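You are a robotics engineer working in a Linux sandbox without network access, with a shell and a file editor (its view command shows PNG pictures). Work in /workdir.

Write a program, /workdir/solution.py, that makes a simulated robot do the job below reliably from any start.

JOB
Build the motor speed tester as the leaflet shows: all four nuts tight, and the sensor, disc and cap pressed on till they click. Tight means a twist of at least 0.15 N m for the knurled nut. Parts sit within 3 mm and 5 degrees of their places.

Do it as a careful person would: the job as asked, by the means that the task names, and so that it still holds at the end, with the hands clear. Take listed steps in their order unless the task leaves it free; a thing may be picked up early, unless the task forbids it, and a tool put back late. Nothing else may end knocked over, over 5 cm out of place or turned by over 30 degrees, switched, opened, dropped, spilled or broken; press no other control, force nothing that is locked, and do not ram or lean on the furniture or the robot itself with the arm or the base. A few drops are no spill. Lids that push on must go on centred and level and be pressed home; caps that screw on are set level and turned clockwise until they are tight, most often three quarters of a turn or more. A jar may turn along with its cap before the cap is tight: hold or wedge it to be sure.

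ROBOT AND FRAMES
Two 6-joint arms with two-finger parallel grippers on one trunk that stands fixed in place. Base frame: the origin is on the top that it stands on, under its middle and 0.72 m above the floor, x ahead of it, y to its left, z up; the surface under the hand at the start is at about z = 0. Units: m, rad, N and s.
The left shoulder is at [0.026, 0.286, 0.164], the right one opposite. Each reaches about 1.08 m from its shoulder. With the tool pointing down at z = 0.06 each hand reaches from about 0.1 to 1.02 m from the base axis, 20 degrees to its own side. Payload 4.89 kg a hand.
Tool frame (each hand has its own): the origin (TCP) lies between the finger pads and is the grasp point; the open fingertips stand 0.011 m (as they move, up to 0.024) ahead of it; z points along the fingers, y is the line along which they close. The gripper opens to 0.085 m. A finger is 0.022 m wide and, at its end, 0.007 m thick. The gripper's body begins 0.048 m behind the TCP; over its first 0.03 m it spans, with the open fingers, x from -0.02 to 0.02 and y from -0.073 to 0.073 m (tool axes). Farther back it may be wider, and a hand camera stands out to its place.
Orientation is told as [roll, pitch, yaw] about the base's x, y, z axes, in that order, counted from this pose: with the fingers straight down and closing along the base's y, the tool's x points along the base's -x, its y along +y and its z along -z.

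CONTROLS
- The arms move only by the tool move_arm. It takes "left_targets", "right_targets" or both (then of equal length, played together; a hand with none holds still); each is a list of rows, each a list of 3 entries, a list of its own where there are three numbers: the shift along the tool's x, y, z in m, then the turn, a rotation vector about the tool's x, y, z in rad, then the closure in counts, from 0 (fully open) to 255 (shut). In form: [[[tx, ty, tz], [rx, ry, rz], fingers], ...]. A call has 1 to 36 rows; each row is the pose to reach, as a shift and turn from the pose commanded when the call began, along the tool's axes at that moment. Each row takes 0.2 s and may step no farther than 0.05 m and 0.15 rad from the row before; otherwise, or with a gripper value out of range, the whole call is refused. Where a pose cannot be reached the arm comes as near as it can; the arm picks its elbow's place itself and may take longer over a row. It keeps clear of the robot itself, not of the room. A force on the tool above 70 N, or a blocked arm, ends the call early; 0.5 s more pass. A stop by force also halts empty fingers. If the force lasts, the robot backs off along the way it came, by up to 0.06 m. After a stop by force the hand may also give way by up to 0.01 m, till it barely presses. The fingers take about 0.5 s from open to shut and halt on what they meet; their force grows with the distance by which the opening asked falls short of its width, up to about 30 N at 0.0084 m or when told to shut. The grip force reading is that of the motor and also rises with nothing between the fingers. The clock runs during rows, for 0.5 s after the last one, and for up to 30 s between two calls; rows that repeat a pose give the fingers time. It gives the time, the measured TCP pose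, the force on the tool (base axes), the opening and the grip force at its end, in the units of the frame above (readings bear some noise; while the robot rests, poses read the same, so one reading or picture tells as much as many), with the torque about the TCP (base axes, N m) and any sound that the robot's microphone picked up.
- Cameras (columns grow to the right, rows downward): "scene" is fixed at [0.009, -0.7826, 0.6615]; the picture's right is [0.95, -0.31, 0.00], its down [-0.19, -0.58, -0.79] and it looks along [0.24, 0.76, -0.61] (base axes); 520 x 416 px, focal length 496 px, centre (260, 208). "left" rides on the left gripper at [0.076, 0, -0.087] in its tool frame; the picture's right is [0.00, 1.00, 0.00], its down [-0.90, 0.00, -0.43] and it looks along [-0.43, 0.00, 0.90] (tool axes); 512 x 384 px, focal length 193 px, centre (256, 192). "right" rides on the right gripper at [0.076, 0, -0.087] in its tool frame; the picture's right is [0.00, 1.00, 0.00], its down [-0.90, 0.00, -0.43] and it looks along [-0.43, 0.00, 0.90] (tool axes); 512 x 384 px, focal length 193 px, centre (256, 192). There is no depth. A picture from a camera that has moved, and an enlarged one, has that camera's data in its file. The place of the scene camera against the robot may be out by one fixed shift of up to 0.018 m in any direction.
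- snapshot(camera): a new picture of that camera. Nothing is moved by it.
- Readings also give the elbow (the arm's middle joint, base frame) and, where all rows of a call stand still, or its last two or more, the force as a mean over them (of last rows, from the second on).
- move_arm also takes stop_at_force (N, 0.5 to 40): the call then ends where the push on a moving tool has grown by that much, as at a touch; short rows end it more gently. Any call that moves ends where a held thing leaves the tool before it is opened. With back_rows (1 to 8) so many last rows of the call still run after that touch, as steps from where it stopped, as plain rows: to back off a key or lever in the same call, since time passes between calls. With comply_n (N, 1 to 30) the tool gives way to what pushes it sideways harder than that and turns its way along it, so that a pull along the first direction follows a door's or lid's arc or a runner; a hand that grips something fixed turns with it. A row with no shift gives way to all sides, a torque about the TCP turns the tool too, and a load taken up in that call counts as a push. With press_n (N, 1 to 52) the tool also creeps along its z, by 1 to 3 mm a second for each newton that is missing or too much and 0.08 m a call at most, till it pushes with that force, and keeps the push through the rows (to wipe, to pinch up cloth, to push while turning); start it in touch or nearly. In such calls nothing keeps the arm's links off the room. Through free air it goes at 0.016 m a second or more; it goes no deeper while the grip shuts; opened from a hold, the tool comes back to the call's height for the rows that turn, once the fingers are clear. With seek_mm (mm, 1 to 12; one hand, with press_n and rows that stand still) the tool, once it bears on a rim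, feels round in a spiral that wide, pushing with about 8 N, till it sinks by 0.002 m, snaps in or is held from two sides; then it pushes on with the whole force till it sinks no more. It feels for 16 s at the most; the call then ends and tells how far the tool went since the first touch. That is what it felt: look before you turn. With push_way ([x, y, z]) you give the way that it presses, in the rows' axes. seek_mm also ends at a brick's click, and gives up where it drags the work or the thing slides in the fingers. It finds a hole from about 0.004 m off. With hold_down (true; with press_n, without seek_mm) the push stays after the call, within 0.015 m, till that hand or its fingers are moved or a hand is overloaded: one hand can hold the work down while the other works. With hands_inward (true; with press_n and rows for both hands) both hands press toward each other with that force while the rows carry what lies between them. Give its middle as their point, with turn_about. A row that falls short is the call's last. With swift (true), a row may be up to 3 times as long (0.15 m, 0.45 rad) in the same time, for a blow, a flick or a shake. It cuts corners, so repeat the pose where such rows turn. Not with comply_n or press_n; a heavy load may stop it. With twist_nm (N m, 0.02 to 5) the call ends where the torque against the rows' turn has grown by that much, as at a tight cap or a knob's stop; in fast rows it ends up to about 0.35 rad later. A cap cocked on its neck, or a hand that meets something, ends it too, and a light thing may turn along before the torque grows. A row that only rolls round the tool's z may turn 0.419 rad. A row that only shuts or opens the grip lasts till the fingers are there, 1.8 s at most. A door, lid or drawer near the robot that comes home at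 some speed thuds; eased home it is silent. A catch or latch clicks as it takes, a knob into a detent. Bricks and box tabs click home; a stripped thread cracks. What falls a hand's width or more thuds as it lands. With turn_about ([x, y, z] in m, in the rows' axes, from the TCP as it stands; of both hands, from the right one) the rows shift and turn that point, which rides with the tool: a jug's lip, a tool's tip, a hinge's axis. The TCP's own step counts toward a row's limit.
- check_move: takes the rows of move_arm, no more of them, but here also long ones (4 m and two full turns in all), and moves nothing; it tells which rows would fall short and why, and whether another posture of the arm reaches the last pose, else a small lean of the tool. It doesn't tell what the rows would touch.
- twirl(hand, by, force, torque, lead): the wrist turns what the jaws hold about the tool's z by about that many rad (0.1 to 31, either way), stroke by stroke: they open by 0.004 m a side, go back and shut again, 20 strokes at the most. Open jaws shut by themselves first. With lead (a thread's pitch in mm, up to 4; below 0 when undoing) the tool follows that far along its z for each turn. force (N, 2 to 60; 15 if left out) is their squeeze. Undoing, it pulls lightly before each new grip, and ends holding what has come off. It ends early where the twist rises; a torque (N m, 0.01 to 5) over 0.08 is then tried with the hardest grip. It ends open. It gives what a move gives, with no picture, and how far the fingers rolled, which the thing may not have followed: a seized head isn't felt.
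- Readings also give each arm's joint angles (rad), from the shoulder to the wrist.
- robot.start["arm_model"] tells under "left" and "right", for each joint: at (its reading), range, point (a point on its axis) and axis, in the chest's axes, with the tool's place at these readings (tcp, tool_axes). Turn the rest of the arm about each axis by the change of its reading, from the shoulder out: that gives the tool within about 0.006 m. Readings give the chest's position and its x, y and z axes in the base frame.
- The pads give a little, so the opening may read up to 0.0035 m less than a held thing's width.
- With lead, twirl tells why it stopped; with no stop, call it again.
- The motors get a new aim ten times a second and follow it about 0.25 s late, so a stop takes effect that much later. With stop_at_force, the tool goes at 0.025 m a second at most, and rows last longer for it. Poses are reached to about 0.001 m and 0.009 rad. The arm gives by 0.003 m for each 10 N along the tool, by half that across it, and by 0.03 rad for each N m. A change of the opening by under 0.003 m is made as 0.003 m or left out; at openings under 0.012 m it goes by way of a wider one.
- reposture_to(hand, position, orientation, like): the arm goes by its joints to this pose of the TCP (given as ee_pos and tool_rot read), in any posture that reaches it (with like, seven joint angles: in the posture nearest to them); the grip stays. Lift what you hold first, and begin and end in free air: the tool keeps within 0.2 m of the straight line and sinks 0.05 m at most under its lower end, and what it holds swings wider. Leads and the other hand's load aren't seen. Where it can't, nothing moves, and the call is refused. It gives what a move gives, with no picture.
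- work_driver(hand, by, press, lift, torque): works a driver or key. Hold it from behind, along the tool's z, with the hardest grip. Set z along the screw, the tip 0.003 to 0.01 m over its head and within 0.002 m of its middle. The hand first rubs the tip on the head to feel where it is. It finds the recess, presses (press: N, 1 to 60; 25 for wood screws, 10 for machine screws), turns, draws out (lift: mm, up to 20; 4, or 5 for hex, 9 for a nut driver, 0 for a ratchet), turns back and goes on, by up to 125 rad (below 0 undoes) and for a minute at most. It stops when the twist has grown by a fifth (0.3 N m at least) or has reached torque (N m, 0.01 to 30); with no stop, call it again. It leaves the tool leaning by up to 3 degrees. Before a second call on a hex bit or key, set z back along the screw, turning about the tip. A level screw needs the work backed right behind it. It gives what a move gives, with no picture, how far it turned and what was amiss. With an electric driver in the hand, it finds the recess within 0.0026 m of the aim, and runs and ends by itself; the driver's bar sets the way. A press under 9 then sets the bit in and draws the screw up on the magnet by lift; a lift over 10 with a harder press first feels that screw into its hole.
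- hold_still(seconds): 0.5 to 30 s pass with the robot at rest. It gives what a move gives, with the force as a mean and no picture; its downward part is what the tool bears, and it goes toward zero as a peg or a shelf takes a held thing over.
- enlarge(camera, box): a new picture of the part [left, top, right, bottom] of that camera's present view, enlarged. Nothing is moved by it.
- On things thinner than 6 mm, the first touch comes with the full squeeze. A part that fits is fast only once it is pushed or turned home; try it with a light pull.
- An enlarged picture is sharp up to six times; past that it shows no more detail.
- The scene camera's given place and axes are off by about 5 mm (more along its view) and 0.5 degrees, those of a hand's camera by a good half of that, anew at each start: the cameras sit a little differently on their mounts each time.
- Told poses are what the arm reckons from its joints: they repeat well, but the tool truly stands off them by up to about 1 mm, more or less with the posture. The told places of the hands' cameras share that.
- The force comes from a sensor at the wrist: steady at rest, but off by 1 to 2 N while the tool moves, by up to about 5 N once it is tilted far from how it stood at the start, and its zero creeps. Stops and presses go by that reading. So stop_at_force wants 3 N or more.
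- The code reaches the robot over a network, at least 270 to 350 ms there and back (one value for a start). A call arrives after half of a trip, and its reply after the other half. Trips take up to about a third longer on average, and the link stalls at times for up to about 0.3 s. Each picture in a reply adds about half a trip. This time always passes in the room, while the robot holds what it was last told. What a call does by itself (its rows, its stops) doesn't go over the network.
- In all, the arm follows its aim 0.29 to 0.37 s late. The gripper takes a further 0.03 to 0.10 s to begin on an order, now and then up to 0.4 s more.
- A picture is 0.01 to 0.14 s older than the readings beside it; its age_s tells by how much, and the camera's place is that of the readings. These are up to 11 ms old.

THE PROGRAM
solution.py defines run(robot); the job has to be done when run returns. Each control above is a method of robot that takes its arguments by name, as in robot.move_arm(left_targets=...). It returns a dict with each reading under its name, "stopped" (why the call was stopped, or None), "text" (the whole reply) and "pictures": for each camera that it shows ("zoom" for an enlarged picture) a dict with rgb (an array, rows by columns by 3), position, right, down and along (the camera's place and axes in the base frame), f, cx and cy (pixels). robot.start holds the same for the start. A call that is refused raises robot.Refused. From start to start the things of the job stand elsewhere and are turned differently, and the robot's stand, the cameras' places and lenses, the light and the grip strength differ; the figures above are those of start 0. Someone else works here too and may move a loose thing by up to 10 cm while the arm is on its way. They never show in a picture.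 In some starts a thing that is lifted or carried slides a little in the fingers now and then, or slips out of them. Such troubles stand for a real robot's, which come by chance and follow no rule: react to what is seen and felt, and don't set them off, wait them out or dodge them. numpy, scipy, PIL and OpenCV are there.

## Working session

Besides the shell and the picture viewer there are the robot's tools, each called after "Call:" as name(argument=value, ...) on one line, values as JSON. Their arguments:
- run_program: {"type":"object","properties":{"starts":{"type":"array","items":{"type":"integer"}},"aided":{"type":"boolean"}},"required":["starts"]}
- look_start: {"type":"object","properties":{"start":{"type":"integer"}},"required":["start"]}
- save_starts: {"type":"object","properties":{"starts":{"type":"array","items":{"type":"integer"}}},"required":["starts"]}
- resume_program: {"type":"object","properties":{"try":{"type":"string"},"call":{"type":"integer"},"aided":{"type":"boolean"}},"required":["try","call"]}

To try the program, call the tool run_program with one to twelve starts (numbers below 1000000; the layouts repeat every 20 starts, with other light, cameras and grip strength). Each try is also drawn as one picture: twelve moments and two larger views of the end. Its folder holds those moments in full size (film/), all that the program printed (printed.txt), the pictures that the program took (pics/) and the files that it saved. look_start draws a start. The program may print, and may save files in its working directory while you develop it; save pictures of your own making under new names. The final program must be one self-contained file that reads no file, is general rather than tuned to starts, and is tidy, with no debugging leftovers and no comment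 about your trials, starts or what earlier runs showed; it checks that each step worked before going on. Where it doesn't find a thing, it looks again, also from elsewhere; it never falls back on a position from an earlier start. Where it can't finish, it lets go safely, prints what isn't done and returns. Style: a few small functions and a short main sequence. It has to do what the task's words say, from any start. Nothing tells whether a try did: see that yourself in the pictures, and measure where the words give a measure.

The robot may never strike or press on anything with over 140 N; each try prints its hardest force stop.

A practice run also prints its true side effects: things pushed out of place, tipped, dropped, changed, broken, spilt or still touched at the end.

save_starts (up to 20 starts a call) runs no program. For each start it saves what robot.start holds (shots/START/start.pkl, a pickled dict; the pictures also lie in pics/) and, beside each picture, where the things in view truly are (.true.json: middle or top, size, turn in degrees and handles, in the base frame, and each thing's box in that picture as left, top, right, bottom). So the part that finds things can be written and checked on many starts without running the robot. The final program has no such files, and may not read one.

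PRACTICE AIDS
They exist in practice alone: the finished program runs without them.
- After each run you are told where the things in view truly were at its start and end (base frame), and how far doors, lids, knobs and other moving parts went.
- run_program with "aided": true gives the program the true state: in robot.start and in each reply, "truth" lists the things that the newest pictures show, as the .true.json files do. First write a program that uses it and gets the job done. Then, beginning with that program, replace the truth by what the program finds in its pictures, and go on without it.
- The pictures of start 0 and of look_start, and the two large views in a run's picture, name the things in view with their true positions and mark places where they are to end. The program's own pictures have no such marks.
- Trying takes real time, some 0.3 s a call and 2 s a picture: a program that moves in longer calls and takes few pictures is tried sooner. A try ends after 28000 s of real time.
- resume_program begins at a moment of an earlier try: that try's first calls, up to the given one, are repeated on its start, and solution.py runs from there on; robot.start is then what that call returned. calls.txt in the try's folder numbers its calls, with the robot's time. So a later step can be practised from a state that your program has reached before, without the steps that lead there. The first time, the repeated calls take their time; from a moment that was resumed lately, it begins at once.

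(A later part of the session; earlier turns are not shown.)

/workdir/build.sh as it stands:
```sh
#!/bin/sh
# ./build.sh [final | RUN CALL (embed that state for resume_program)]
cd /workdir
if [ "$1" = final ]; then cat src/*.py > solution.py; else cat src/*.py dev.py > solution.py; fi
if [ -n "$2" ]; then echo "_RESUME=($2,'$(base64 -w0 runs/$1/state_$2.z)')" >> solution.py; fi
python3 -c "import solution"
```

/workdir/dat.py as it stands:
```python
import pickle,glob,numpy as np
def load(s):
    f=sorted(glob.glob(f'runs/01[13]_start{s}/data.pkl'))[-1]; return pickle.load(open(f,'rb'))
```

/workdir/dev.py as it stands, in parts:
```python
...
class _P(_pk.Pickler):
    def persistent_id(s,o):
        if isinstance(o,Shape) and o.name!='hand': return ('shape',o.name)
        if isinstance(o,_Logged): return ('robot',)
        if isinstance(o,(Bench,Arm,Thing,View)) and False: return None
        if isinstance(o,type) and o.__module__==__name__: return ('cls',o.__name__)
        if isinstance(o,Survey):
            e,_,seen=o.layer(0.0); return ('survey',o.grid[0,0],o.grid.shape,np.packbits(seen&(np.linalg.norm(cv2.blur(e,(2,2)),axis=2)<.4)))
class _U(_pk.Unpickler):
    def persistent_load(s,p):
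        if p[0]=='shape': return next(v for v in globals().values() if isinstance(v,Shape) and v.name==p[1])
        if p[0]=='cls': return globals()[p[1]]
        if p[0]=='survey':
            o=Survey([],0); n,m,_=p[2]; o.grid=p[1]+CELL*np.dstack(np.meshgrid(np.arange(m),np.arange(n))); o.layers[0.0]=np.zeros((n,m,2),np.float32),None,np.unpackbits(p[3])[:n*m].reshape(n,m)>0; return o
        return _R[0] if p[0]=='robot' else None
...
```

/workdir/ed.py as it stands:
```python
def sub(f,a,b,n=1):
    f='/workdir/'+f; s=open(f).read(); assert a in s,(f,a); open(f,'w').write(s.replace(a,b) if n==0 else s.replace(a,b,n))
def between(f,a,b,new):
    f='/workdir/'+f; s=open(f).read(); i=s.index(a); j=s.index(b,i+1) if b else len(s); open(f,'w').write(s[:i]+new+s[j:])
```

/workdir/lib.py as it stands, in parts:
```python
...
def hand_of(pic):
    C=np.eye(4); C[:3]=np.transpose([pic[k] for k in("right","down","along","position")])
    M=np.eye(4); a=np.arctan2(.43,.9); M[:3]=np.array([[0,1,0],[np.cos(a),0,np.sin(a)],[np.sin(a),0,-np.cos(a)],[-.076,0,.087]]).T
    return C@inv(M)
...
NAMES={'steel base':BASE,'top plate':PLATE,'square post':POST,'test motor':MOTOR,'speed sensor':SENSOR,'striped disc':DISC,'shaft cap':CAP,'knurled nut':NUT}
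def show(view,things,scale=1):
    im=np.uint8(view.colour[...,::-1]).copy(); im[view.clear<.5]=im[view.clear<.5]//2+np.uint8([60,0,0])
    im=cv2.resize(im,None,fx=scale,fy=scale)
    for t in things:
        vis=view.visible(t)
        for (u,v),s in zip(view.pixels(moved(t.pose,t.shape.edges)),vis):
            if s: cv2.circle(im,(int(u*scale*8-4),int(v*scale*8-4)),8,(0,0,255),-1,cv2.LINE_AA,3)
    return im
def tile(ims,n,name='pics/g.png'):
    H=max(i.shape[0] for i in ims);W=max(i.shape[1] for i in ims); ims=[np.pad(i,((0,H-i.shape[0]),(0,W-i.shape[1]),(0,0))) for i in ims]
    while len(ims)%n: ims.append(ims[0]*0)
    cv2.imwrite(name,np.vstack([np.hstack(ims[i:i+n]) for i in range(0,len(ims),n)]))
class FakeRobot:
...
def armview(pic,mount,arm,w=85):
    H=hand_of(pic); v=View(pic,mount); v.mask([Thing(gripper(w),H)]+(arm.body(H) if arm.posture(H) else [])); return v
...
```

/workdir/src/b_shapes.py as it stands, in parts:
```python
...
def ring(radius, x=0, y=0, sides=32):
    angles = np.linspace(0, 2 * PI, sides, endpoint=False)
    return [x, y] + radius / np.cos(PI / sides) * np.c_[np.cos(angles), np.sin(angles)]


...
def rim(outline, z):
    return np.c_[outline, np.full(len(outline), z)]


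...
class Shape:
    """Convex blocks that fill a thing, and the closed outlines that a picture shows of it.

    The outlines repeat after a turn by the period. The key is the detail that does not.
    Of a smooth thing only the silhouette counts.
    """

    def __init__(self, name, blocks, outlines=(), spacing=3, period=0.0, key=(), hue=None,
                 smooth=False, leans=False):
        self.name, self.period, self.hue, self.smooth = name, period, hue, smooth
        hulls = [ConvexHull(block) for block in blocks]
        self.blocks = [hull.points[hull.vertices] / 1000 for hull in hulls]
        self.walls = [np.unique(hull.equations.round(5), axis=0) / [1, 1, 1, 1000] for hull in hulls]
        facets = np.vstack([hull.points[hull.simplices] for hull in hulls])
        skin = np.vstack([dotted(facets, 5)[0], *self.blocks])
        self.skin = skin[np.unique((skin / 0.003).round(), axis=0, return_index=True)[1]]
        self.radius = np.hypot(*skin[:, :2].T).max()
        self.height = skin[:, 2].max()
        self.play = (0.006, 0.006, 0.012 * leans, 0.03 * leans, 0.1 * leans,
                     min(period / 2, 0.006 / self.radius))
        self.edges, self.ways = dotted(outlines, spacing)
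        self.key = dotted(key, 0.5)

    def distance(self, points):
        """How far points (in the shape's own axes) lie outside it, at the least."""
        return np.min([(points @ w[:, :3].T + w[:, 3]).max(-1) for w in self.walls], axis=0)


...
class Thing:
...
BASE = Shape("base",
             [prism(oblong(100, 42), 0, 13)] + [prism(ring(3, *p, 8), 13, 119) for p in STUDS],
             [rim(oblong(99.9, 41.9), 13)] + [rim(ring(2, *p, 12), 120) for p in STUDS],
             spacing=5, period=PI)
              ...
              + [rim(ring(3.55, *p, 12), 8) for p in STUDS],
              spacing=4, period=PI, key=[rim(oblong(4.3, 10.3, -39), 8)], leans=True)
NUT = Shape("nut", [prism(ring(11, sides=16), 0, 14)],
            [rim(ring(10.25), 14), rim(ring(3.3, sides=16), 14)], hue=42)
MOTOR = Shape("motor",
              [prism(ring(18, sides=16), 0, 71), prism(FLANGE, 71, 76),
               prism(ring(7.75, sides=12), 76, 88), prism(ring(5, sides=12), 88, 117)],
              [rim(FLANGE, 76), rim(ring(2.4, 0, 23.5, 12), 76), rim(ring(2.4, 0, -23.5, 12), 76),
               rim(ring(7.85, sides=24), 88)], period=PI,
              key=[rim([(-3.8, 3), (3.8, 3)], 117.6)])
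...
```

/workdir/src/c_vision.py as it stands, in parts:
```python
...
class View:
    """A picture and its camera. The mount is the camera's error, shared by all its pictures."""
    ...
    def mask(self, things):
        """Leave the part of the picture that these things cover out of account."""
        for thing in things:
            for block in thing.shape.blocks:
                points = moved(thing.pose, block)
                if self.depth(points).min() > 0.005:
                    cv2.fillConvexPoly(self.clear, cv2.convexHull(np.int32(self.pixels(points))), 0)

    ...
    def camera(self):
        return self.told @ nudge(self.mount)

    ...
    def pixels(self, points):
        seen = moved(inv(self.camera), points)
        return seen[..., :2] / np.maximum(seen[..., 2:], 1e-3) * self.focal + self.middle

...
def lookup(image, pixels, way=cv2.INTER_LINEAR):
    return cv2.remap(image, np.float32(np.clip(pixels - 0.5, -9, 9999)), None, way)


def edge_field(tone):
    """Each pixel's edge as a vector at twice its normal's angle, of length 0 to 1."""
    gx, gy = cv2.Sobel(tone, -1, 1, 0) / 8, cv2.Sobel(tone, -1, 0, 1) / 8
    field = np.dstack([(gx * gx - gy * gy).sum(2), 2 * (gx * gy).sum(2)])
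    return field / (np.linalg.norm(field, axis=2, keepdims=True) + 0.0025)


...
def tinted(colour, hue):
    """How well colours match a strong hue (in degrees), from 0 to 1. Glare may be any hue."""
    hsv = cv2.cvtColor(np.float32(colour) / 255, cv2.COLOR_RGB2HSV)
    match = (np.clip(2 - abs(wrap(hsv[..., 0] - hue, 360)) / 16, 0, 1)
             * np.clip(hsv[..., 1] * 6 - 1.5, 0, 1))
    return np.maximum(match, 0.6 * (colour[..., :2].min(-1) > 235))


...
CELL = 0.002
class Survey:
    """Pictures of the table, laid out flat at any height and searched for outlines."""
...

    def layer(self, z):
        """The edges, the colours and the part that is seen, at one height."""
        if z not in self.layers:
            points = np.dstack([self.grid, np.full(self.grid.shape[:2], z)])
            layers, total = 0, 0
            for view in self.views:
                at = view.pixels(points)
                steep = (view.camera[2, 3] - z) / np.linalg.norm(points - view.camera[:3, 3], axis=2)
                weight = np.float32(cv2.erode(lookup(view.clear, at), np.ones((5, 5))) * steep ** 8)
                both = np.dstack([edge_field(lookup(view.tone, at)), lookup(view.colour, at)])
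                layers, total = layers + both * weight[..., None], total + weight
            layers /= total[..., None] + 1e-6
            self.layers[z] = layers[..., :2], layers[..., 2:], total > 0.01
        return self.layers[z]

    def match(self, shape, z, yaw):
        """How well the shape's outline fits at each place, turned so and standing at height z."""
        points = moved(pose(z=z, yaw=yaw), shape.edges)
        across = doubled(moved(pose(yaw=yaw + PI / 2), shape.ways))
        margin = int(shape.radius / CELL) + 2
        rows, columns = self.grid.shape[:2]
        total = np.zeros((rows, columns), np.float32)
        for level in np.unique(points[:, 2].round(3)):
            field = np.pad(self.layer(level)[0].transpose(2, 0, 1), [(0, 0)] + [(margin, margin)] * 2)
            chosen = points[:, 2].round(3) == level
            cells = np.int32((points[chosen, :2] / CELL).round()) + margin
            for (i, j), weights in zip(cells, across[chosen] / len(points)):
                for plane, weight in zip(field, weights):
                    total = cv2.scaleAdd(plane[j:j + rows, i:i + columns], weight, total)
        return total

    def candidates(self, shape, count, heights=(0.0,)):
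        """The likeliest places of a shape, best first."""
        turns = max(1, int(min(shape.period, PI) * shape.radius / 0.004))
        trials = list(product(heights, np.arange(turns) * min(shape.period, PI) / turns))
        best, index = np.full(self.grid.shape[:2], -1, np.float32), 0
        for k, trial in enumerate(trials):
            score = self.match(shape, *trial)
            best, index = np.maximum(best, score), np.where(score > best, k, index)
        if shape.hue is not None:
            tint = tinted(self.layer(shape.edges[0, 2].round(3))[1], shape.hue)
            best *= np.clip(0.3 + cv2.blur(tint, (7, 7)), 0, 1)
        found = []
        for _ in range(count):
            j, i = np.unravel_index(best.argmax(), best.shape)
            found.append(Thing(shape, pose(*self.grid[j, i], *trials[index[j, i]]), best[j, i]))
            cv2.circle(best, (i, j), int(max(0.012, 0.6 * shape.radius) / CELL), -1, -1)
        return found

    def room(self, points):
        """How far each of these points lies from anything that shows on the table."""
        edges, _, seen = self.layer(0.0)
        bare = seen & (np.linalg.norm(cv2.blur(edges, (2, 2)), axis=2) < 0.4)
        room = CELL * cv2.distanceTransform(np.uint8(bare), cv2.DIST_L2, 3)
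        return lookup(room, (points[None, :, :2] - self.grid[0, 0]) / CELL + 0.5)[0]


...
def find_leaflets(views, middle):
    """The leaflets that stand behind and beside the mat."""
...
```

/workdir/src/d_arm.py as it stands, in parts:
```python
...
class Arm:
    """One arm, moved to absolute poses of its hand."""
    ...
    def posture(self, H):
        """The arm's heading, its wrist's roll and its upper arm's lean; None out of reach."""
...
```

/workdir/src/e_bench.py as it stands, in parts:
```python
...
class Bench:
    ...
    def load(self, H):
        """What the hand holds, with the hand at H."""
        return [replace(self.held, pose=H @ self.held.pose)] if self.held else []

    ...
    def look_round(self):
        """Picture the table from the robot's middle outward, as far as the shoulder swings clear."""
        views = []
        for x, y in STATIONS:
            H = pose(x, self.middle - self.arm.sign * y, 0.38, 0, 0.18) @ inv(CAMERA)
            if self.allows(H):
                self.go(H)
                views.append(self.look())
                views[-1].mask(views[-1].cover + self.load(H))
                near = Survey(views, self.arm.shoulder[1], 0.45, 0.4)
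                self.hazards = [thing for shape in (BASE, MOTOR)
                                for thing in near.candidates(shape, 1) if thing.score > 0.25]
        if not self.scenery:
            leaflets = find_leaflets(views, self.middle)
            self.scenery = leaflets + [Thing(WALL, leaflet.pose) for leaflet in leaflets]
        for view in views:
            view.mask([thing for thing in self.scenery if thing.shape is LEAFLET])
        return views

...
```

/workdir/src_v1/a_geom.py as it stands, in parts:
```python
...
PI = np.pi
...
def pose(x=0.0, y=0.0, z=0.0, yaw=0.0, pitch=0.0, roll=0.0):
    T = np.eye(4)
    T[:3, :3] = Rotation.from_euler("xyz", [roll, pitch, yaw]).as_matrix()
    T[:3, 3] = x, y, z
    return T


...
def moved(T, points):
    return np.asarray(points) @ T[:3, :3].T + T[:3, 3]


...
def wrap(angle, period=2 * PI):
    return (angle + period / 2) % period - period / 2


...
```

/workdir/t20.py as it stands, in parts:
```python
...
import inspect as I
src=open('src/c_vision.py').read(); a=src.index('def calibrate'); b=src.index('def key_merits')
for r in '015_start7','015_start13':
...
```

View /workdir/pics/g.png

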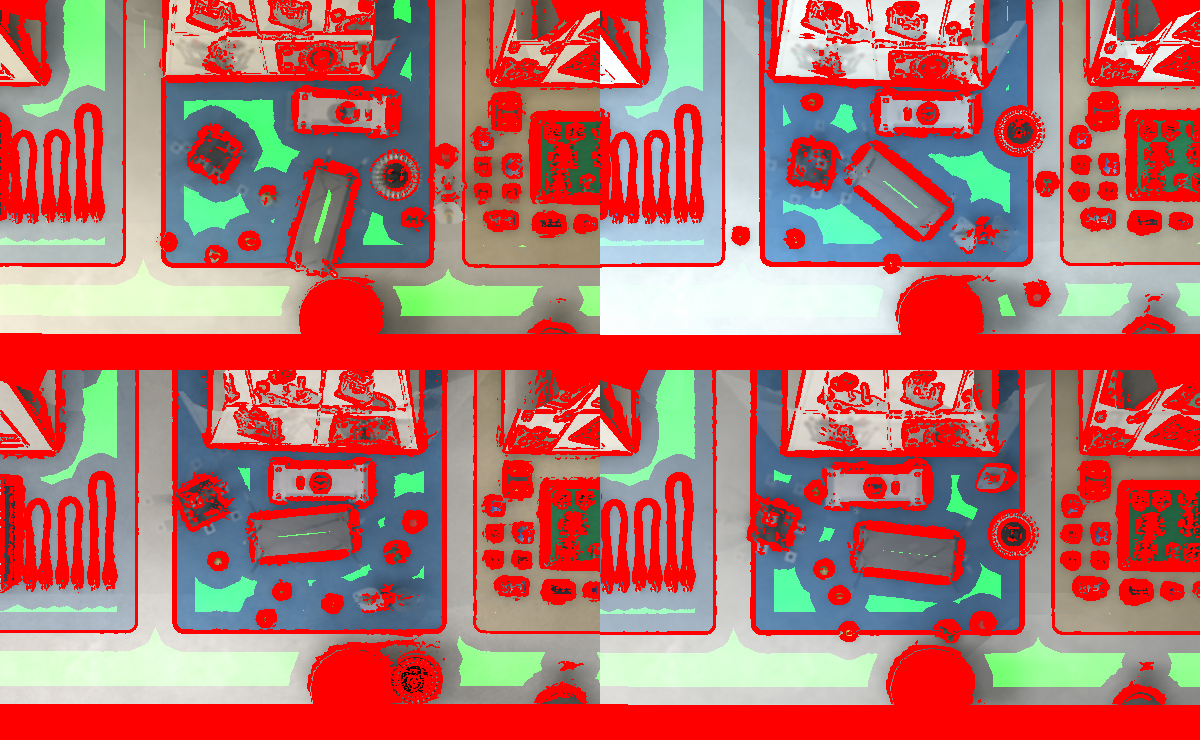

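```bash
cd /workdir && cat > t24.py <<'E'
from lib import *
for s in range(40,58):
    d=load(s); arm=Arm(FakeRobot(s),d['side']); pics=d['survey']
    pics=sorted(pics,key=lambda p:-arm.sign*(arm.posture(hand_of(p)) or [0])[0])
    T={t['name']:t for t in d['truth']}
    if 'test motor' not in T: continue
    c=np.array(T['test motor']['centre'][:2]); out=[]
    for n in 1,3,6:
        views=[armview(p,np.zeros(6),arm) for p in pics[:n]]
        S=Survey(views,arm.shoulder[1],.45,.4) if n<6 else Survey(views,d['yc'])
        for hue in None,42:
            MOTOR.hue=hue; G=S.candidates(MOTOR,4)
            tr=[g.score for g in G if np.hypot(*(g.pose[:2,3]-c))<.022]; fa=[g.score for g in G if np.hypot(*(g.pose[:2,3]-c))>=.022]
            out.append(f'{max(tr,default=0):.2f}/{max(fa,default=0):.2f}')
        out.append('|')
    print(s,f'r{np.hypot(*(c-arm.shoulder[:2])):.2f}',*out)
E
python3 t24.py
```

```text
40 r0.38 0.35/0.35 0.28/0.29 | 0.42/0.43 0.33/0.36 | 0.56/0.43 0.50/0.32 |
41 r0.33 0.52/0.46 0.40/0.35 | 0.44/0.45 0.39/0.35 | 0.43/0.48 0.38/0.38 |
42 r0.39 0.00/0.51 0.00/0.15 | 0.00/0.40 0.00/0.36 | 0.60/0.41 0.58/0.32 |
43 r0.31 0.00/0.45 0.00/0.36 | 0.51/0.44 0.51/0.36 | 0.55/0.45 0.44/0.35 |
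44 r0.42 0.00/0.39 0.00/0.12 | 0.00/0.42 0.00/0.30 | 0.71/0.46 0.00/0.33 |
45 r0.44 0.00/0.47 0.00/0.47 | 0.00/0.44 0.00/0.28 | 0.65/0.44 0.52/0.33 |
46 r0.33 0.66/0.48 0.64/0.34 | 0.57/0.41 0.56/0.36 | 0.53/0.42 0.53/0.38 |
47 r0.54 0.00/0.36 0.00/0.11 | 0.00/0.43 0.00/0.37 | 0.65/0.45 0.55/0.35 |
48 r0.36 0.00/0.34 0.00/0.10 | 0.00/0.45 0.23/0.40 | 0.55/0.45 0.55/0.36 |
49 r0.46 0.00/0.37 0.00/0.29 | 0.00/0.44 0.00/0.44 | 0.55/0.47 0.00/0.35 |
50 r0.20 0.71/0.39 0.54/0.35 | 0.71/0.44 0.54/0.20 | 0.58/0.45 0.43/0.32 |
51 r0.44 0.00/0.39 0.00/0.12 | 0.00/0.41 0.00/0.39 | 0.58/0.45 0.54/0.33 |
52 r0.20 0.73/0.42 0.73/0.37 | 0.73/0.42 0.73/0.37 | 0.59/0.42 0.59/0.37 |
53 r0.45 0.00/0.37 0.00/0.11 | 0.00/0.37 0.00/0.36 | 0.49/0.43 0.35/0.31 |
54 r0.33 0.60/0.42 0.00/0.42 | 0.40/0.40 0.19/0.29 | 0.41/0.46 0.00/0.34 |
55 r0.23 0.00/0.40 0.00/0.32 | 0.57/0.42 0.54/0.42 | 0.56/0.47 0.53/0.32 |
56 r0.31 0.00/0.42 0.00/0.24 | 0.45/0.45 0.45/0.28 | 0.47/0.47 0.41/0.32 |
57 r0.37 0.00/0.32 0.00/0.27 | 0.00/0.41 0.00/0.41 | 0.48/0.47 0.46/0.32 |
```

```bash
cd /workdir && cat > t25.py <<'E'
from lib import *
ims=[]
for s in 41,44,49,54,53,57,56,47:
    d=load(s); T={t['name']:t for t in d['truth']}; c=np.array([*T['test motor']['centre'][:2],.06])
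    vs=sorted(d['survey'],key=lambda p:np.hypot(*(p['position'][:2]-c[:2])))[:4]
    for p in vs:
        v=View(p,np.zeros(6)); x,y=v.pixels(c).astype(int); im=np.pad(p['rgb'][...,::-1],((200,200),(200,200),(0,0)))
        ims.append(cv2.resize(im[y+165:y+235,x+165:x+235],None,fx=2.2,fy=2.2,interpolation=cv2.INTER_CUBIC))
tile(ims,8)
E
python3 t25.py
```

```text
(no output)
```

View /workdir/pics/g.png

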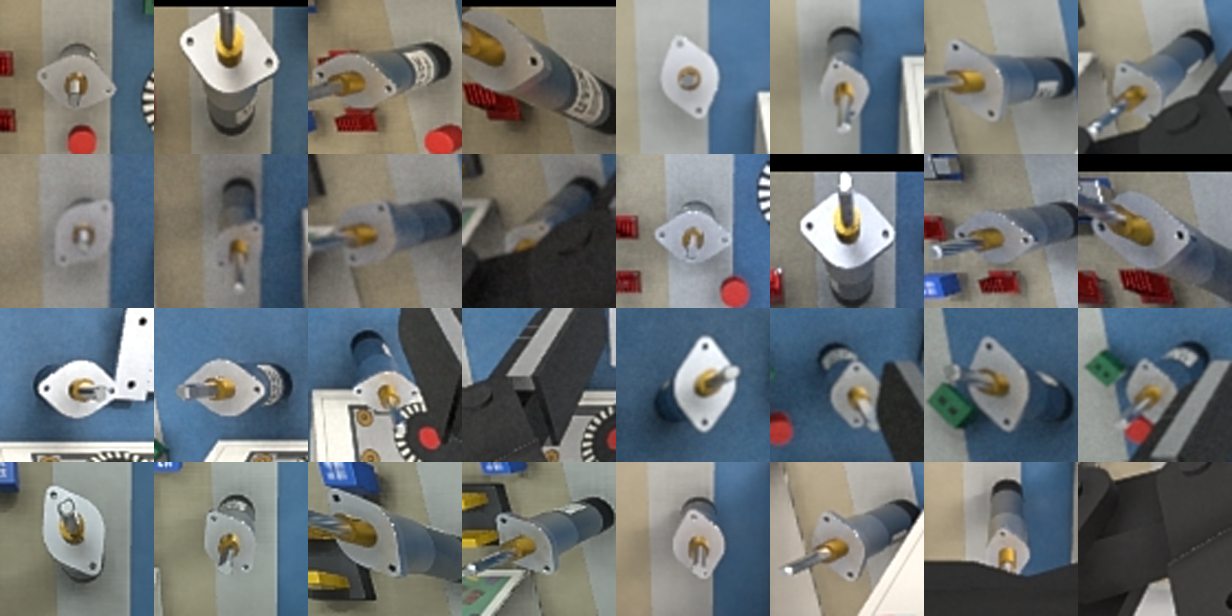

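```bash
cd /workdir && python3 - <<'E'
from ed import *
f='src/c_vision.py'
between(f,'    def layer(self, z):','    def match(','''    def flatten(self, z, picture_of, sharpness):
        """A mean of what the views show at height z, in which steep views weigh more; and where any does."""
        points = np.dstack([self.grid, np.full(self.grid.shape[:2], z)])
        layer, total = 0, 0
        for view in self.views:
            at = view.pixels(points)
            steep = (view.camera[2, 3] - z) / np.linalg.norm(points - view.camera[:3, 3], axis=2)
            weight = np.float32(cv2.erode(lookup(view.clear, at), np.ones((5, 5))) * steep ** sharpness)
            layer, total = layer + np.atleast_3d(picture_of(view, at)) * weight[..., None], total + weight
        return layer / (total[..., None] + 1e-6), total > 0.01

    def edges(self, z):
        if z not in self.layers:
            self.layers[z] = self.flatten(z, lambda view, at: edge_field(lookup(view.tone, at)), 8)
        return self.layers[z]

    def tint(self, hue, z):
        def blots(view, at):
            return np.minimum(1, 2 * cv2.blur(tinted(lookup(view.colour, at), hue), (7, 7)))

        return self.flatten(z, blots, 2)[0][..., 0]

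''')
sub(f,'self.layer(level)[0]','self.edges(level)[0]')
sub(f,'''        if shape.hue is not None:
            tint = tinted(self.layer(shape.edges[0, 2].round(3))[1], shape.hue)
            best *= np.clip(0.3 + cv2.blur(tint, (7, 7)), 0, 1)
''','''        if shape.tint:
            best *= np.minimum(1, 0.25 + self.tint(*shape.tint))
''')
sub(f,'edges, _, seen = self.layer(0.0)','edges, seen = self.edges(0.0)')
f='src/b_shapes.py'
sub(f,'key=(), hue=None,','key=(), tint=None,')
sub(f,'self.name, self.period, self.hue, self.smooth = name, period, hue, smooth','self.name, self.period, self.tint, self.smooth = name, period, tint, smooth')
sub(f,'hue=42','tint=(42, 0.014)'); sub(f,'hue=145','tint=(145, 0.019)'); sub(f,'hue=0,','tint=(0, 0.018),')
sub(f,'''period=PI,
              key=[rim([(-3.8, 3), (3.8, 3)], 117.6)])''','''period=PI,
              key=[rim([(-3.8, 3), (3.8, 3)], 117.6)], tint=(42, 0.082))''')
sub(f,'''    Of a smooth thing only''','''    The tint is a strong hue and the height at which it shows. Of a smooth thing only''')
sub('dev.py',"e,_,seen=o.layer(0.0)","e,seen=o.edges(0.0)"); sub('dev.py',"np.float32),None,np.unpack","np.float32),np.unpack")
E
cat > t24.py <<'E'
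from lib import *
for s in range(40,58):
    d=load(s); arm=Arm(FakeRobot(s),d['side']); pics=d['survey']
    pics=sorted(pics,key=lambda p:-arm.sign*(arm.posture(hand_of(p)) or [0])[0])
    def sc(S,name,k=1):
        C=[np.array(t['centre'][:2]) for t in d['truth'] if t['name']==name]; G=S.candidates(NAMES[name],k+3)
        ok=[any(np.hypot(*(g.pose[:2,3]-c))<.022 for c in C) for g in G]
        tr=[g.score for g,o in zip(G,ok) if o]; fa=[g.score for g,o in zip(G,ok) if not o]
        return f'{(tr+[0]*4)[k-1]:.2f}/{max(fa,default=0):.2f}'
    out=[]
    for n in 1,3,6:
        views=[armview(p,np.zeros(6),arm) for p in pics[:n]]
        if n==6:
            L=find_leaflets(views,d['yc'])
            for v in views: v.mask(L)
        S=Survey(views,arm.shoulder[1],.45,.4) if n<6 else Survey(views,d['yc'])
        out.append(sc(S,'test motor'))
    print(s,*out,'| nut',sc(S,'knurled nut',4),'sen',sc(S,'speed sensor'),'cap',sc(S,'shaft cap'),'disc',sc(S,'striped disc'))
E
python3 t24.py
```

```text
40 0.27/0.33 0.37/0.36 0.56/0.33 | nut 0.71/0.38 sen 0.59/0.52 cap 0.77/0.70 disc 0.41/0.18
41 0.52/0.39 0.44/0.39 0.43/0.33 | nut 0.67/0.35 sen 0.61/0.54 cap 0.76/0.68 disc 0.31/0.16
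42 0.00/0.13 0.00/0.40 0.60/0.35 | nut 0.67/0.39 sen 0.39/0.37 cap 0.84/0.69 disc 0.46/0.16
43 0.00/0.45 0.51/0.36 0.55/0.34 | nut 0.84/0.39 sen 0.68/0.52 cap 0.88/0.72 disc 0.49/0.16
44 0.00/0.10 0.00/0.31 0.58/0.32 | nut 0.74/0.40 sen 0.57/0.48 cap 0.78/0.77 disc 0.59/0.17
45 0.00/0.47 0.00/0.37 0.67/0.35 | nut 0.90/0.40 sen 0.59/0.49 cap 0.83/0.77 disc 0.49/0.17
46 0.66/0.48 0.57/0.37 0.53/0.35 | nut 0.82/0.38 sen 0.66/0.45 cap 0.84/0.78 disc 0.60/0.16
47 0.00/0.09 0.00/0.37 0.65/0.35 | nut 0.88/0.45 sen 0.64/0.52 cap 0.82/0.77 disc 0.50/0.18
48 0.00/0.09 0.25/0.40 0.55/0.33 | nut 0.65/0.38 sen 0.54/0.49 cap 0.83/0.76 disc 0.43/0.17
49 0.00/0.37 0.00/0.44 0.42/0.32 | nut 0.67/0.42 sen 0.54/0.50 cap 0.68/0.75 disc 0.43/0.16
50 0.71/0.35 0.71/0.28 0.58/0.33 | nut 0.78/0.42 sen 0.61/0.54 cap 0.87/0.76 disc 0.57/0.17
51 0.00/0.10 0.00/0.39 0.61/0.31 | nut 0.81/0.39 sen 0.58/0.49 cap 0.84/0.77 disc 0.43/0.17
52 0.73/0.42 0.73/0.42 0.59/0.33 | nut 0.77/0.38 sen 0.68/0.49 cap 0.86/0.76 disc 0.58/0.16
53 0.00/0.09 0.00/0.36 0.39/0.33 | nut 0.61/0.36 sen 0.52/0.54 cap 0.88/0.69 disc 0.38/0.16
54 0.00/0.42 0.29/0.39 0.31/0.35 | nut 0.70/0.41 sen 0.66/0.49 cap 0.86/0.69 disc 0.42/0.16
55 0.00/0.35 0.57/0.42 0.56/0.34 | nut 0.86/0.43 sen 0.62/0.47 cap 0.93/0.72 disc 0.75/0.15
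56 0.00/0.32 0.45/0.31 0.47/0.33 | nut 0.33/0.35 sen 0.63/0.45 cap 0.82/0.76 disc 0.53/0.17
57 0.00/0.32 0.00/0.41 0.48/0.33 | nut 0.81/0.43 sen 0.52/0.46 cap 0.88/0.74 disc 0.48/0.17
```

```bash
cd /workdir && cat > t25.py <<'E'
from lib import *
ims=[]
d=load(56); arm=Arm(FakeRobot(56),d['side'])
views=[armview(p,np.zeros(6),arm) for p in d['survey']]
L=find_leaflets(views,d['yc'])
for v in views: v.mask(L)
S=Survey(views,d['yc']); print([(g.pose[:2,3].round(3),round(g.score,2)) for g in S.candidates(NUT,7)]); print([t['centre'] for t in d['truth'] if t['name']=='knurled nut'])
N=[Thing(NUT,pose(*t['centre'][:2])) for t in d['truth'] if t['name']=='knurled nut']
tile([show(v,N) for v in views],3)
E
python3 t25.py
```

```text
[(array([0.332, 0.195]), np.float32(0.86)), (array([ 0.102, -0.023]), np.float32(0.85)), (array([ 0.084, -0.105]), np.float32(0.46)), (array([ 0.388, -0.501]), np.float32(0.35)), (array([0.176, 0.329]), np.float32(0.34)), (array([0.142, 0.075]), np.float32(0.33)), (array([0.178, 0.301]), np.float32(0.33))]
[[0.104, -0.022, 0.007], [0.334, 0.196, 0.007], [0.085, -0.103, 0.007], [0.144, 0.076, 0.007]]
```

View /workdir/pics/g.png

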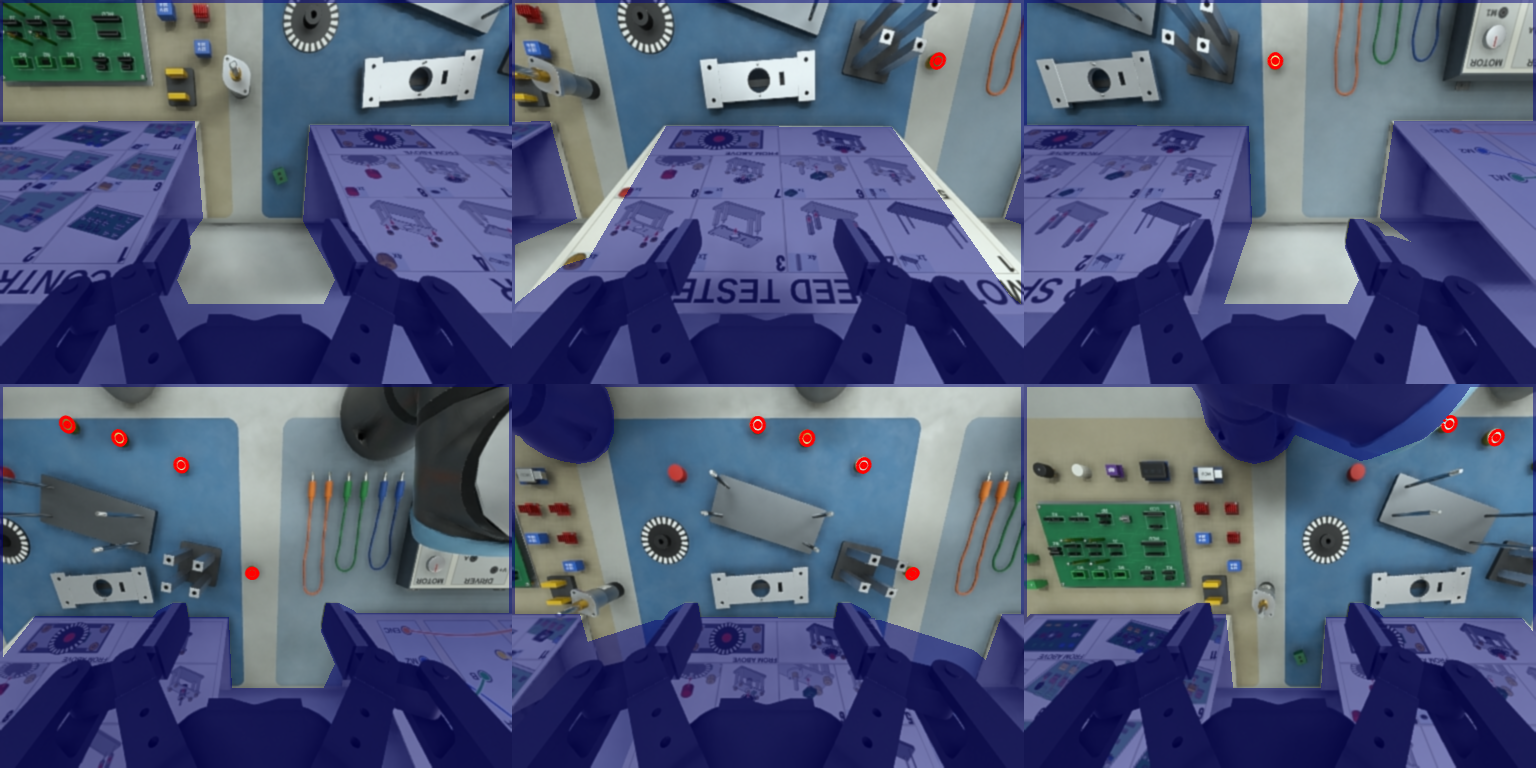

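```bash
cd /workdir && cat >> t25.py <<'E'
for t in N:
    out=[]
    for v in views:
        p=moved(t.pose,rim(ring(.007,sides=12),.014)); at=v.pixels(p)
        if lookup(v.clear,at[None]).min()>.9:
            c=np.median(lookup(v.colour,at[None]),1)[None]; out.append((c[0,0].round().tolist(),cv2.cvtColor(np.float32(c)/255,cv2.COLOR_RGB2HSV)[0,0,:2].round(2).tolist()))
    i,j=((t.pose[:2,3]-S.grid[0,0])/CELL).astype(int)
    print(t.pose[:2,3],S.match(NUT,0.,0)[j-2:j+3,i-2:i+3].max(),S.tint(42,.014)[j,i],[(c,np.round(h,2).tolist()) for c,h in out])
E
python3 t25.py
```

```text
[(array([0.332, 0.195]), np.float32(0.86)), (array([ 0.102, -0.023]), np.float32(0.85)), (array([ 0.084, -0.105]), np.float32(0.46)), (array([ 0.388, -0.501]), np.float32(0.35)), (array([0.176, 0.329]), np.float32(0.34)), (array([0.142, 0.075]), np.float32(0.33)), (array([0.178, 0.301]), np.float32(0.33))]
[[0.104, -0.022, 0.007], [0.334, 0.196, 0.007], [0.085, -0.103, 0.007], [0.144, 0.076, 0.007]]
[ 0.104 -0.022] 0.8510486 0.7711471470518025 [([205.0, 201.0, 104.0], [57.8, 0.49]), ([196.0, 181.0, 115.0], [49.02, 0.41]), ([199.0, 208.0, 189.0], [90.19, 0.09])]
[0.334 0.196] 0.860999 0.9999997434559764 [([114.0, 98.0, 44.0], [46.31, 0.62]), ([234.0, 236.0, 137.0], [61.62, 0.42]), ([136.0, 120.0, 57.0], [47.83, 0.58]), ([137.0, 117.0, 67.0], [42.84, 0.51])]
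[ 0.085 -0.103] 0.83841527 0.3039649537478549 [([143.0, 121.0, 48.0], [45.82, 0.66]), ([219.0, 228.0, 211.0], [90.74, 0.07]), ([206.0, 220.0, 204.0], [113.08, 0.07])]
[0.144 0.076] 0.869974 0.12582772627555847 [([211.0, 219.0, 178.0], [71.84, 0.19]), ([211.0, 222.0, 212.0], [126.09, 0.05])]
```

```bash
cd /workdir && python3 - <<'E'
from ed import *
f='src/c_vision.py'
sub(f,'return np.minimum(1, 2 * cv2.blur(tinted(lookup(view.colour, at), hue), (7, 7)))','return cv2.dilate(cv2.blur(tinted(lookup(view.colour, at), hue), (3, 3)), np.ones((9, 9)))')
sub(f,'''    match = (np.clip(2 - abs(wrap(hsv[..., 0] - hue, 360)) / 16, 0, 1)
             * np.clip(hsv[..., 1] * 6 - 1.5, 0, 1))
    return np.maximum(match, 0.6 * (colour[..., :2].min(-1) > 235))''','''    match = (np.clip(2 - abs(wrap(hsv[..., 0] - hue, 360)) / 16, 0, 1)
             * np.clip(hsv[..., 1] * 6 - 1.5, 0, 1))
    return np.maximum(match, 0.4 * (colour[..., 1] > 0.9 * np.percentile(colour[..., 1], 99.9)))''')
sub(f,'''        found = []
        for _ in range(count):''','''        best *= np.clip(2 - abs(self.grid[..., 1] - self.grid[..., 1].mean()) / 0.32, 0.7, 1)
        found = []
        for _ in range(count):''')
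sub('src/b_shapes.py','tint=(42, 0.014)','tint=(47, 0.014)')
E
python3 t24.py
```

```text
40 0.29/0.32 0.37/0.36 0.56/0.27 | nut 0.71/0.27 sen 0.59/0.37 cap 0.77/0.57 disc 0.41/0.12
41 0.52/0.39 0.44/0.39 0.43/0.33 | nut 0.67/0.30 sen 0.61/0.38 cap 0.76/0.58 disc 0.31/0.13
42 0.00/0.13 0.00/0.36 0.60/0.29 | nut 0.67/0.31 sen 0.41/0.32 cap 0.83/0.56 disc 0.46/0.13
43 0.00/0.45 0.51/0.36 0.55/0.32 | nut 0.84/0.28 sen 0.68/0.37 cap 0.88/0.60 disc 0.49/0.11
44 0.00/0.13 0.00/0.33 0.61/0.30 | nut 0.74/0.29 sen 0.57/0.34 cap 0.78/0.61 disc 0.59/0.13
45 0.00/0.47 0.00/0.37 0.67/0.36 | nut 0.90/0.32 sen 0.59/0.34 cap 0.83/0.71 disc 0.49/0.13
46 0.66/0.48 0.57/0.31 0.53/0.32 | nut 0.82/0.26 sen 0.66/0.31 cap 0.84/0.66 disc 0.60/0.13
47 0.00/0.12 0.00/0.37 0.65/0.35 | nut 0.88/0.36 sen 0.64/0.39 cap 0.82/0.64 disc 0.50/0.13
48 0.00/0.15 0.00/0.40 0.55/0.31 | nut 0.65/0.28 sen 0.54/0.38 cap 0.83/0.65 disc 0.43/0.13
49 0.00/0.35 0.00/0.44 0.42/0.30 | nut 0.67/0.28 sen 0.54/0.37 cap 0.68/0.64 disc 0.43/0.11
50 0.71/0.35 0.71/0.28 0.58/0.33 | nut 0.78/0.32 sen 0.61/0.37 cap 0.87/0.66 disc 0.57/0.15
51 0.00/0.18 0.00/0.39 0.61/0.30 | nut 0.81/0.28 sen 0.58/0.34 cap 0.84/0.64 disc 0.43/0.12
52 0.73/0.42 0.73/0.42 0.59/0.33 | nut 0.85/0.27 sen 0.68/0.36 cap 0.86/0.59 disc 0.58/0.14
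53 0.00/0.10 0.00/0.36 0.54/0.30 | nut 0.61/0.25 sen 0.52/0.37 cap 0.87/0.54 disc 0.38/0.12
54 0.33/0.42 0.38/0.35 0.41/0.31 | nut 0.70/0.30 sen 0.66/0.34 cap 0.86/0.59 disc 0.42/0.14
55 0.00/0.28 0.57/0.42 0.56/0.38 | nut 0.86/0.39 sen 0.62/0.35 cap 0.93/0.68 disc 0.75/0.12
56 0.00/0.34 0.45/0.35 0.47/0.26 | nut 0.69/0.25 sen 0.63/0.32 cap 0.82/0.62 disc 0.53/0.12
57 0.00/0.27 0.00/0.41 0.48/0.34 | nut 0.81/0.32 sen 0.52/0.36 cap 0.88/0.65 disc 0.48/0.13
```

```bash
cd /workdir && python3 - <<'E'
from ed import *
sub('src/e_bench.py','''                self.hazards = [thing for shape in (BASE, MOTOR)
                                for thing in near.candidates(shape, 1) if thing.score > 0.25]''','''                self.hazards = [thing for shape, least in ((BASE, 0.42), (MOTOR, 0.5))
                                for thing in near.candidates(shape, 1) if thing.score > least]''')
E
./build.sh
```

```text
(no output)
```

Call:
run_program(starts=[33,27,31,32,25])

```text
start 33: the program ran to its end; ended at 1269 s after 339 calls; force stops 0; side effects: none; picture: runs/018_start33/film.png
truly, at the start (base frame, m): steel base middle [0.328, -0.113, 0.06], turned -108.0 degrees; square post middle [0.428, 0.092, 0.053], turned -82.0 degrees; square post middle [0.471, 0.099, 0.053], turned -82.0 degrees; square post middle [0.434, 0.049, 0.053], turned -82.0 degrees; square post middle [0.478, 0.055, 0.053], turned -82.0 degrees; top plate middle [0.458, -0.113, 0.02], turned -94.0 degrees; test motor middle [0.478, -0.255, 0.059], turned -2.0 degrees; speed sensor middle [0.538, -0.374, 0.01], turned -138.0 degrees; striped disc middle [0.337, -0.336, 0.009], turned 129.0 degrees; shaft cap middle [0.457, -0.394, 0.01], turned -158.0 degrees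; knurled nut middle [0.398, 0.177, 0.007], turned 7.0 degrees; knurled nut middle [0.301, 0.062, 0.007], turned -118.0 degrees; knurled nut middle [0.291, 0.115, 0.007], turned 25.0 degrees; knurled nut middle [0.34, 0.176, 0.007], turned 11.0 degrees; speed tester leaflet middle [0.626, -0.1, 0.133], turned -90.0 degrees; control board leaflet middle [0.626, -0.69, 0.133], turned -90.0 degrees
truly, at the end (base frame, m): steel base middle [0.326, -0.114, 0.06], turned -108.0 degrees; square post middle [0.278, -0.182, 0.059], turned -108.0 degrees; square post middle [0.325, -0.03, 0.059], turned 162.0 degrees; square post middle [0.325, -0.198, 0.059], turned 162.0 degrees; square post middle [0.374, -0.045, 0.059], turned 162.0 degrees; top plate middle [0.325, -0.114, 0.111], turned -108.0 degrees; test motor middle [0.325, -0.114, 0.102], turned -108.0 degrees; speed sensor middle [0.337, -0.077, 0.115], turned -108.0 degrees; striped disc middle [0.325, -0.114, 0.138], turned -108.0 degrees; shaft cap middle [0.325, -0.114, 0.157], turned -56.0 degrees; knurled nut middle [0.326, -0.198, 0.119], turned -23.0 degrees; knurled nut middle [0.278, -0.183, 0.119], turned 170.0 degrees; knurled nut middle [0.374, -0.045, 0.119], turned -47.0 degrees; knurled nut middle [0.326, -0.03, 0.119], turned -59.0 degrees; plate rest middle [0.457, -0.113, 0.006], turned -94.0 degrees; speed tester leaflet middle [0.626, -0.1, 0.133], turned -90.0 degrees
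nut the fingers did not close on the nut

start 27: the program ran to its end; ended at 1421 s after 390 calls; force stops 0; side effects: none; picture: runs/018_start27/film.png
truly, at the start (base frame, m): steel base middle [0.362, -0.123, 0.06], turned -92.0 degrees; square post middle [0.336, 0.129, 0.053], turned -125.0 degrees; square post middle [0.373, 0.104, 0.053], turned -125.0 degrees; square post middle [0.311, 0.093, 0.053], turned -125.0 degrees; square post middle [0.348, 0.068, 0.053], turned -125.0 degrees; top plate middle [0.249, -0.072, 0.008], turned 89.0 degrees; test motor middle [0.594, -0.378, 0.059], turned -80.0 degrees; speed sensor middle [0.475, -0.204, 0.01], turned -121.0 degrees; striped disc middle [0.348, -0.334, 0.009], turned -97.0 degrees; shaft cap middle [0.203, -0.237, 0.01], turned 92.0 degrees; knurled nut middle [0.21, 0.067, 0.007], turned 176.0 degrees; knurled nut middle [0.473, 0.026, 0.007], turned 37.0 degrees; knurled nut middle [0.514, 0.17, 0.007], turned -8.0 degrees; knurled nut middle [0.207, 0.143, 0.007], turned -110.0 degrees; fuse middle [0.491, -0.508, 0.016], turned -90.0 degrees; control board leaflet middle [0.626, -0.69, 0.133], turned -90.0 degrees
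truly, at the end (base frame, m): steel base middle [0.359, -0.127, 0.06], turned -93.0 degrees; square post middle [0.338, -0.046, 0.059], turned -93.0 degrees; square post middle [0.388, -0.048, 0.059], turned -93.0 degrees; square post middle [0.33, -0.206, 0.059], turned 177.0 degrees; square post middle [0.38, -0.208, 0.059], turned -93.0 degrees; top plate middle [0.359, -0.126, 0.111], turned 87.0 degrees; test motor middle [0.359, -0.127, 0.102], turned 87.0 degrees; speed sensor middle [0.357, -0.165, 0.115], turned -93.0 degrees; striped disc middle [0.359, -0.127, 0.138], turned 87.0 degrees; shaft cap middle [0.359, -0.127, 0.157], turned 116.0 degrees; knurled nut middle [0.381, -0.208, 0.119], turned 87.0 degrees; knurled nut middle [0.388, -0.048, 0.119], turned 38.0 degrees; knurled nut middle [0.338, -0.046, 0.119], turned 35.0 degrees; knurled nut middle [0.331, -0.206, 0.119], turned 146.0 degrees; plate rest middle [0.47, -0.1, 0.006], turned -90.0 degrees; speed tester leaflet middle [0.622, -0.1, 0.133], turned -88.0 degrees
motor the motor does not go in
cap the cap is no longer there

start 31: the program ran to its end; ended at 1219 s after 315 calls; force stops 0; side effects: none; picture: runs/018_start31/film.png
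truly, at the start (base frame, m): steel base middle [0.19, -0.117, 0.06], turned -2.0 degrees; square post middle [0.413, 0.107, 0.053], turned -90.0 degrees; square post middle [0.457, 0.107, 0.053], turned -90.0 degrees; square post middle [0.413, 0.063, 0.053], turned -90.0 degrees; square post middle [0.457, 0.063, 0.053], turned -90.0 degrees; top plate middle [0.411, -0.072, 0.015], turned 81.0 degrees; test motor middle [0.477, -0.27, 0.059], turned 11.0 degrees; speed sensor middle [0.367, -0.288, 0.01], turned 68.0 degrees; striped disc middle [0.266, -0.271, 0.009], turned -10.0 degrees; shaft cap middle [0.564, -0.368, 0.01], turned -116.0 degrees; knurled nut middle [0.175, 0.206, 0.007], turned -109.0 degrees; knurled nut middle [0.292, -0.014, 0.007], turned -35.0 degrees; knurled nut middle [0.312, 0.177, 0.007], turned -31.0 degrees; knurled nut middle [0.225, 0.014, 0.007], turned 149.0 degrees; fuse middle [0.491, -0.508, 0.016], turned -90.0 degrees; relay middle [0.419, -0.462, 0.013], turned -90.0 degrees
truly, at the end (base frame, m): steel base middle [0.189, -0.119, 0.06], turned -2.0 degrees; square post middle [0.268, -0.146, 0.059], turned -2.0 degrees; square post middle [0.108, -0.142, 0.059], turned -91.0 degrees; square post middle [0.27, -0.096, 0.059], turned -1.0 degrees; square post middle [0.11, -0.091, 0.059], turned -92.0 degrees; top plate middle [0.189, -0.119, 0.111], turned -1.0 degrees; test motor middle [0.188, -0.119, 0.102], turned -1.0 degrees; speed sensor middle [0.15, -0.118, 0.115], turned -1.0 degrees; striped disc middle [0.188, -0.119, 0.138], turned -2.0 degrees; shaft cap middle [0.188, -0.119, 0.157], turned -133.0 degrees; knurled nut middle [0.108, -0.142, 0.119], turned -136.0 degrees; knurled nut middle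 [0.109, -0.092, 0.119], turned -123.0 degrees; knurled nut middle [0.269, -0.096, 0.119], turned -57.0 degrees; knurled nut middle [0.268, -0.146, 0.119], turned 131.0 degrees; plate rest middle [0.446, -0.059, 0.006], turned -71.0 degrees; peg board middle [0.436, 0.085, 0.013], turned -90.0 degrees

start 32: the program ran to its end; ended at 418 s after 202 calls; force stops 0; side effects: none; picture: runs/018_start32/film.png
truly, at the start (base frame, m): steel base middle [0.365, 0.519, 0.06], turned -85.0 degrees; square post middle [0.398, 0.733, 0.053], turned -64.0 degrees; square post middle [0.438, 0.753, 0.053], turned -64.0 degrees; square post middle [0.418, 0.694, 0.053], turned -64.0 degrees; square post middle [0.457, 0.713, 0.053], turned -64.0 degrees; top plate middle [0.468, 0.485, 0.02], turned -90.0 degrees; test motor middle [0.236, 0.357, 0.059], turned 161.0 degrees; speed sensor middle [0.326, 0.333, 0.01], turned 128.0 degrees; shaft cap middle [0.389, 0.297, 0.01], turned 149.0 degrees; knurled nut middle [0.25, 0.56, 0.007], turned -100.0 degrees; knurled nut middle [0.226, 0.459, 0.007], turned 27.0 degrees; knurled nut middle [0.312, 0.688, 0.007], turned 119.0 degrees; knurled nut middle [0.197, 0.592, 0.007], turned -129.0 degrees; speed tester leaflet middle [0.633, 0.493, 0.133], turned -92.0 degrees; relay middle [0.367, 0.084, 0.013], turned -90.0 degrees; fuse middle [0.455, 0.092, 0.016], turned -90.0 degrees
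truly, at the end (base frame, m): steel base middle [0.365, 0.519, 0.06], turned -85.0 degrees; square post middle [0.348, 0.437, 0.059], turned -83.0 degrees; square post middle [0.333, 0.596, 0.059], turned -85.0 degrees; square post middle [0.398, 0.441, 0.059], turned -174.0 degrees; square post middle [0.383, 0.601, 0.059], turned -175.0 degrees; top plate middle [0.366, 0.519, 0.112], turned -85.0 degrees; test motor middle [0.24, 0.71, 0.059], turned -90.0 degrees; speed sensor middle [0.326, 0.333, 0.01], turned 128.0 degrees; knurled nut middle [0.159, 0.755, 0.007], turned -149.0 degrees; knurled nut middle [0.226, 0.459, 0.007], turned 27.0 degrees; knurled nut middle [0.35, 0.768, 0.007], turned 133.0 degrees; knurled nut middle [0.197, 0.592, 0.007], turned -129.0 degrees; peg board middle [0.428, 0.723, 0.013], turned -64.0 degrees; orange banana plug middle [0.279, 0.905, 0.006], turned -90.0 degrees; orange patch lead middle [0.396, 0.92, 0.002]; orange banana plug middle [0.279, 0.935, 0.006], turned -90.0 degrees
nut the nut did not come along
nut the nut is no longer there

start 25: the program ran to its end; ended at 296 s after 136 calls; force stops 0; side effects: none; picture: runs/018_start25/film.png
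truly, at the start (base frame, m): steel base middle [0.331, 0.467, 0.06], turned -96.0 degrees; square post middle [0.373, 0.762, 0.053], turned -108.0 degrees; square post middle [0.415, 0.748, 0.053], turned -108.0 degrees; square post middle [0.359, 0.72, 0.053], turned -108.0 degrees; square post middle [0.401, 0.707, 0.053], turned -108.0 degrees; top plate middle [0.461, 0.528, 0.019], turned 90.0 degrees; test motor middle [0.477, 0.275, 0.059], turned -148.0 degrees; speed sensor middle [0.172, 0.385, 0.01], turned 153.0 degrees; striped disc middle [0.367, 0.253, 0.009], turned 84.0 degrees; shaft cap middle [0.189, 0.316, 0.01], turned -67.0 degrees; knurled nut middle [0.172, 0.584, 0.007], turned -107.0 degrees; knurled nut middle [0.451, 0.649, 0.007], turned -157.0 degrees; knurled nut middle [0.296, 0.632, 0.007], turned 56.0 degrees; knurled nut middle [0.244, 0.602, 0.007], turned 38.0 degrees; orange banana plug middle [0.279, 0.935, 0.006], turned -90.0 degrees; orange banana plug middle [0.279, 0.905, 0.006], turned -90.0 degrees
truly, at the end (base frame, m): steel base middle [0.331, 0.467, 0.06], turned -97.0 degrees; square post middle [0.316, 0.549, 0.059], turned -119.0 degrees; square post middle [0.365, 0.543, 0.059], turned -97.0 degrees; square post middle [0.297, 0.39, 0.059], turned 173.0 degrees; square post middle [0.347, 0.384, 0.059], turned 173.0 degrees; top plate middle [0.296, 0.597, 0.022], turned 33.0 degrees; test motor middle [0.477, 0.275, 0.059], turned -148.0 degrees; speed sensor middle [0.172, 0.385, 0.01], turned 153.0 degrees; striped disc middle [0.367, 0.253, 0.009], turned 84.0 degrees; shaft cap middle [0.189, 0.316, 0.01], turned -67.0 degrees; knurled nut middle [0.172, 0.584, 0.007], turned -107.0 degrees;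 knurled nut middle [0.451, 0.649, 0.007], turned -157.0 degrees; knurled nut middle [0.297, 0.638, 0.007], turned 44.0 degrees; knurled nut middle [0.244, 0.602, 0.007], turned 38.0 degrees; plate rest middle [0.48, 0.502, 0.006], turned -84.0 degrees; speed tester leaflet middle [0.626, 0.5, 0.133], turned -90.0 degrees
top plate the arm did not get there: stopped in row 9 (left hand): the arm was blocked; the commanded pose is now the measured one
top plate there is no room to put the top plate down
```

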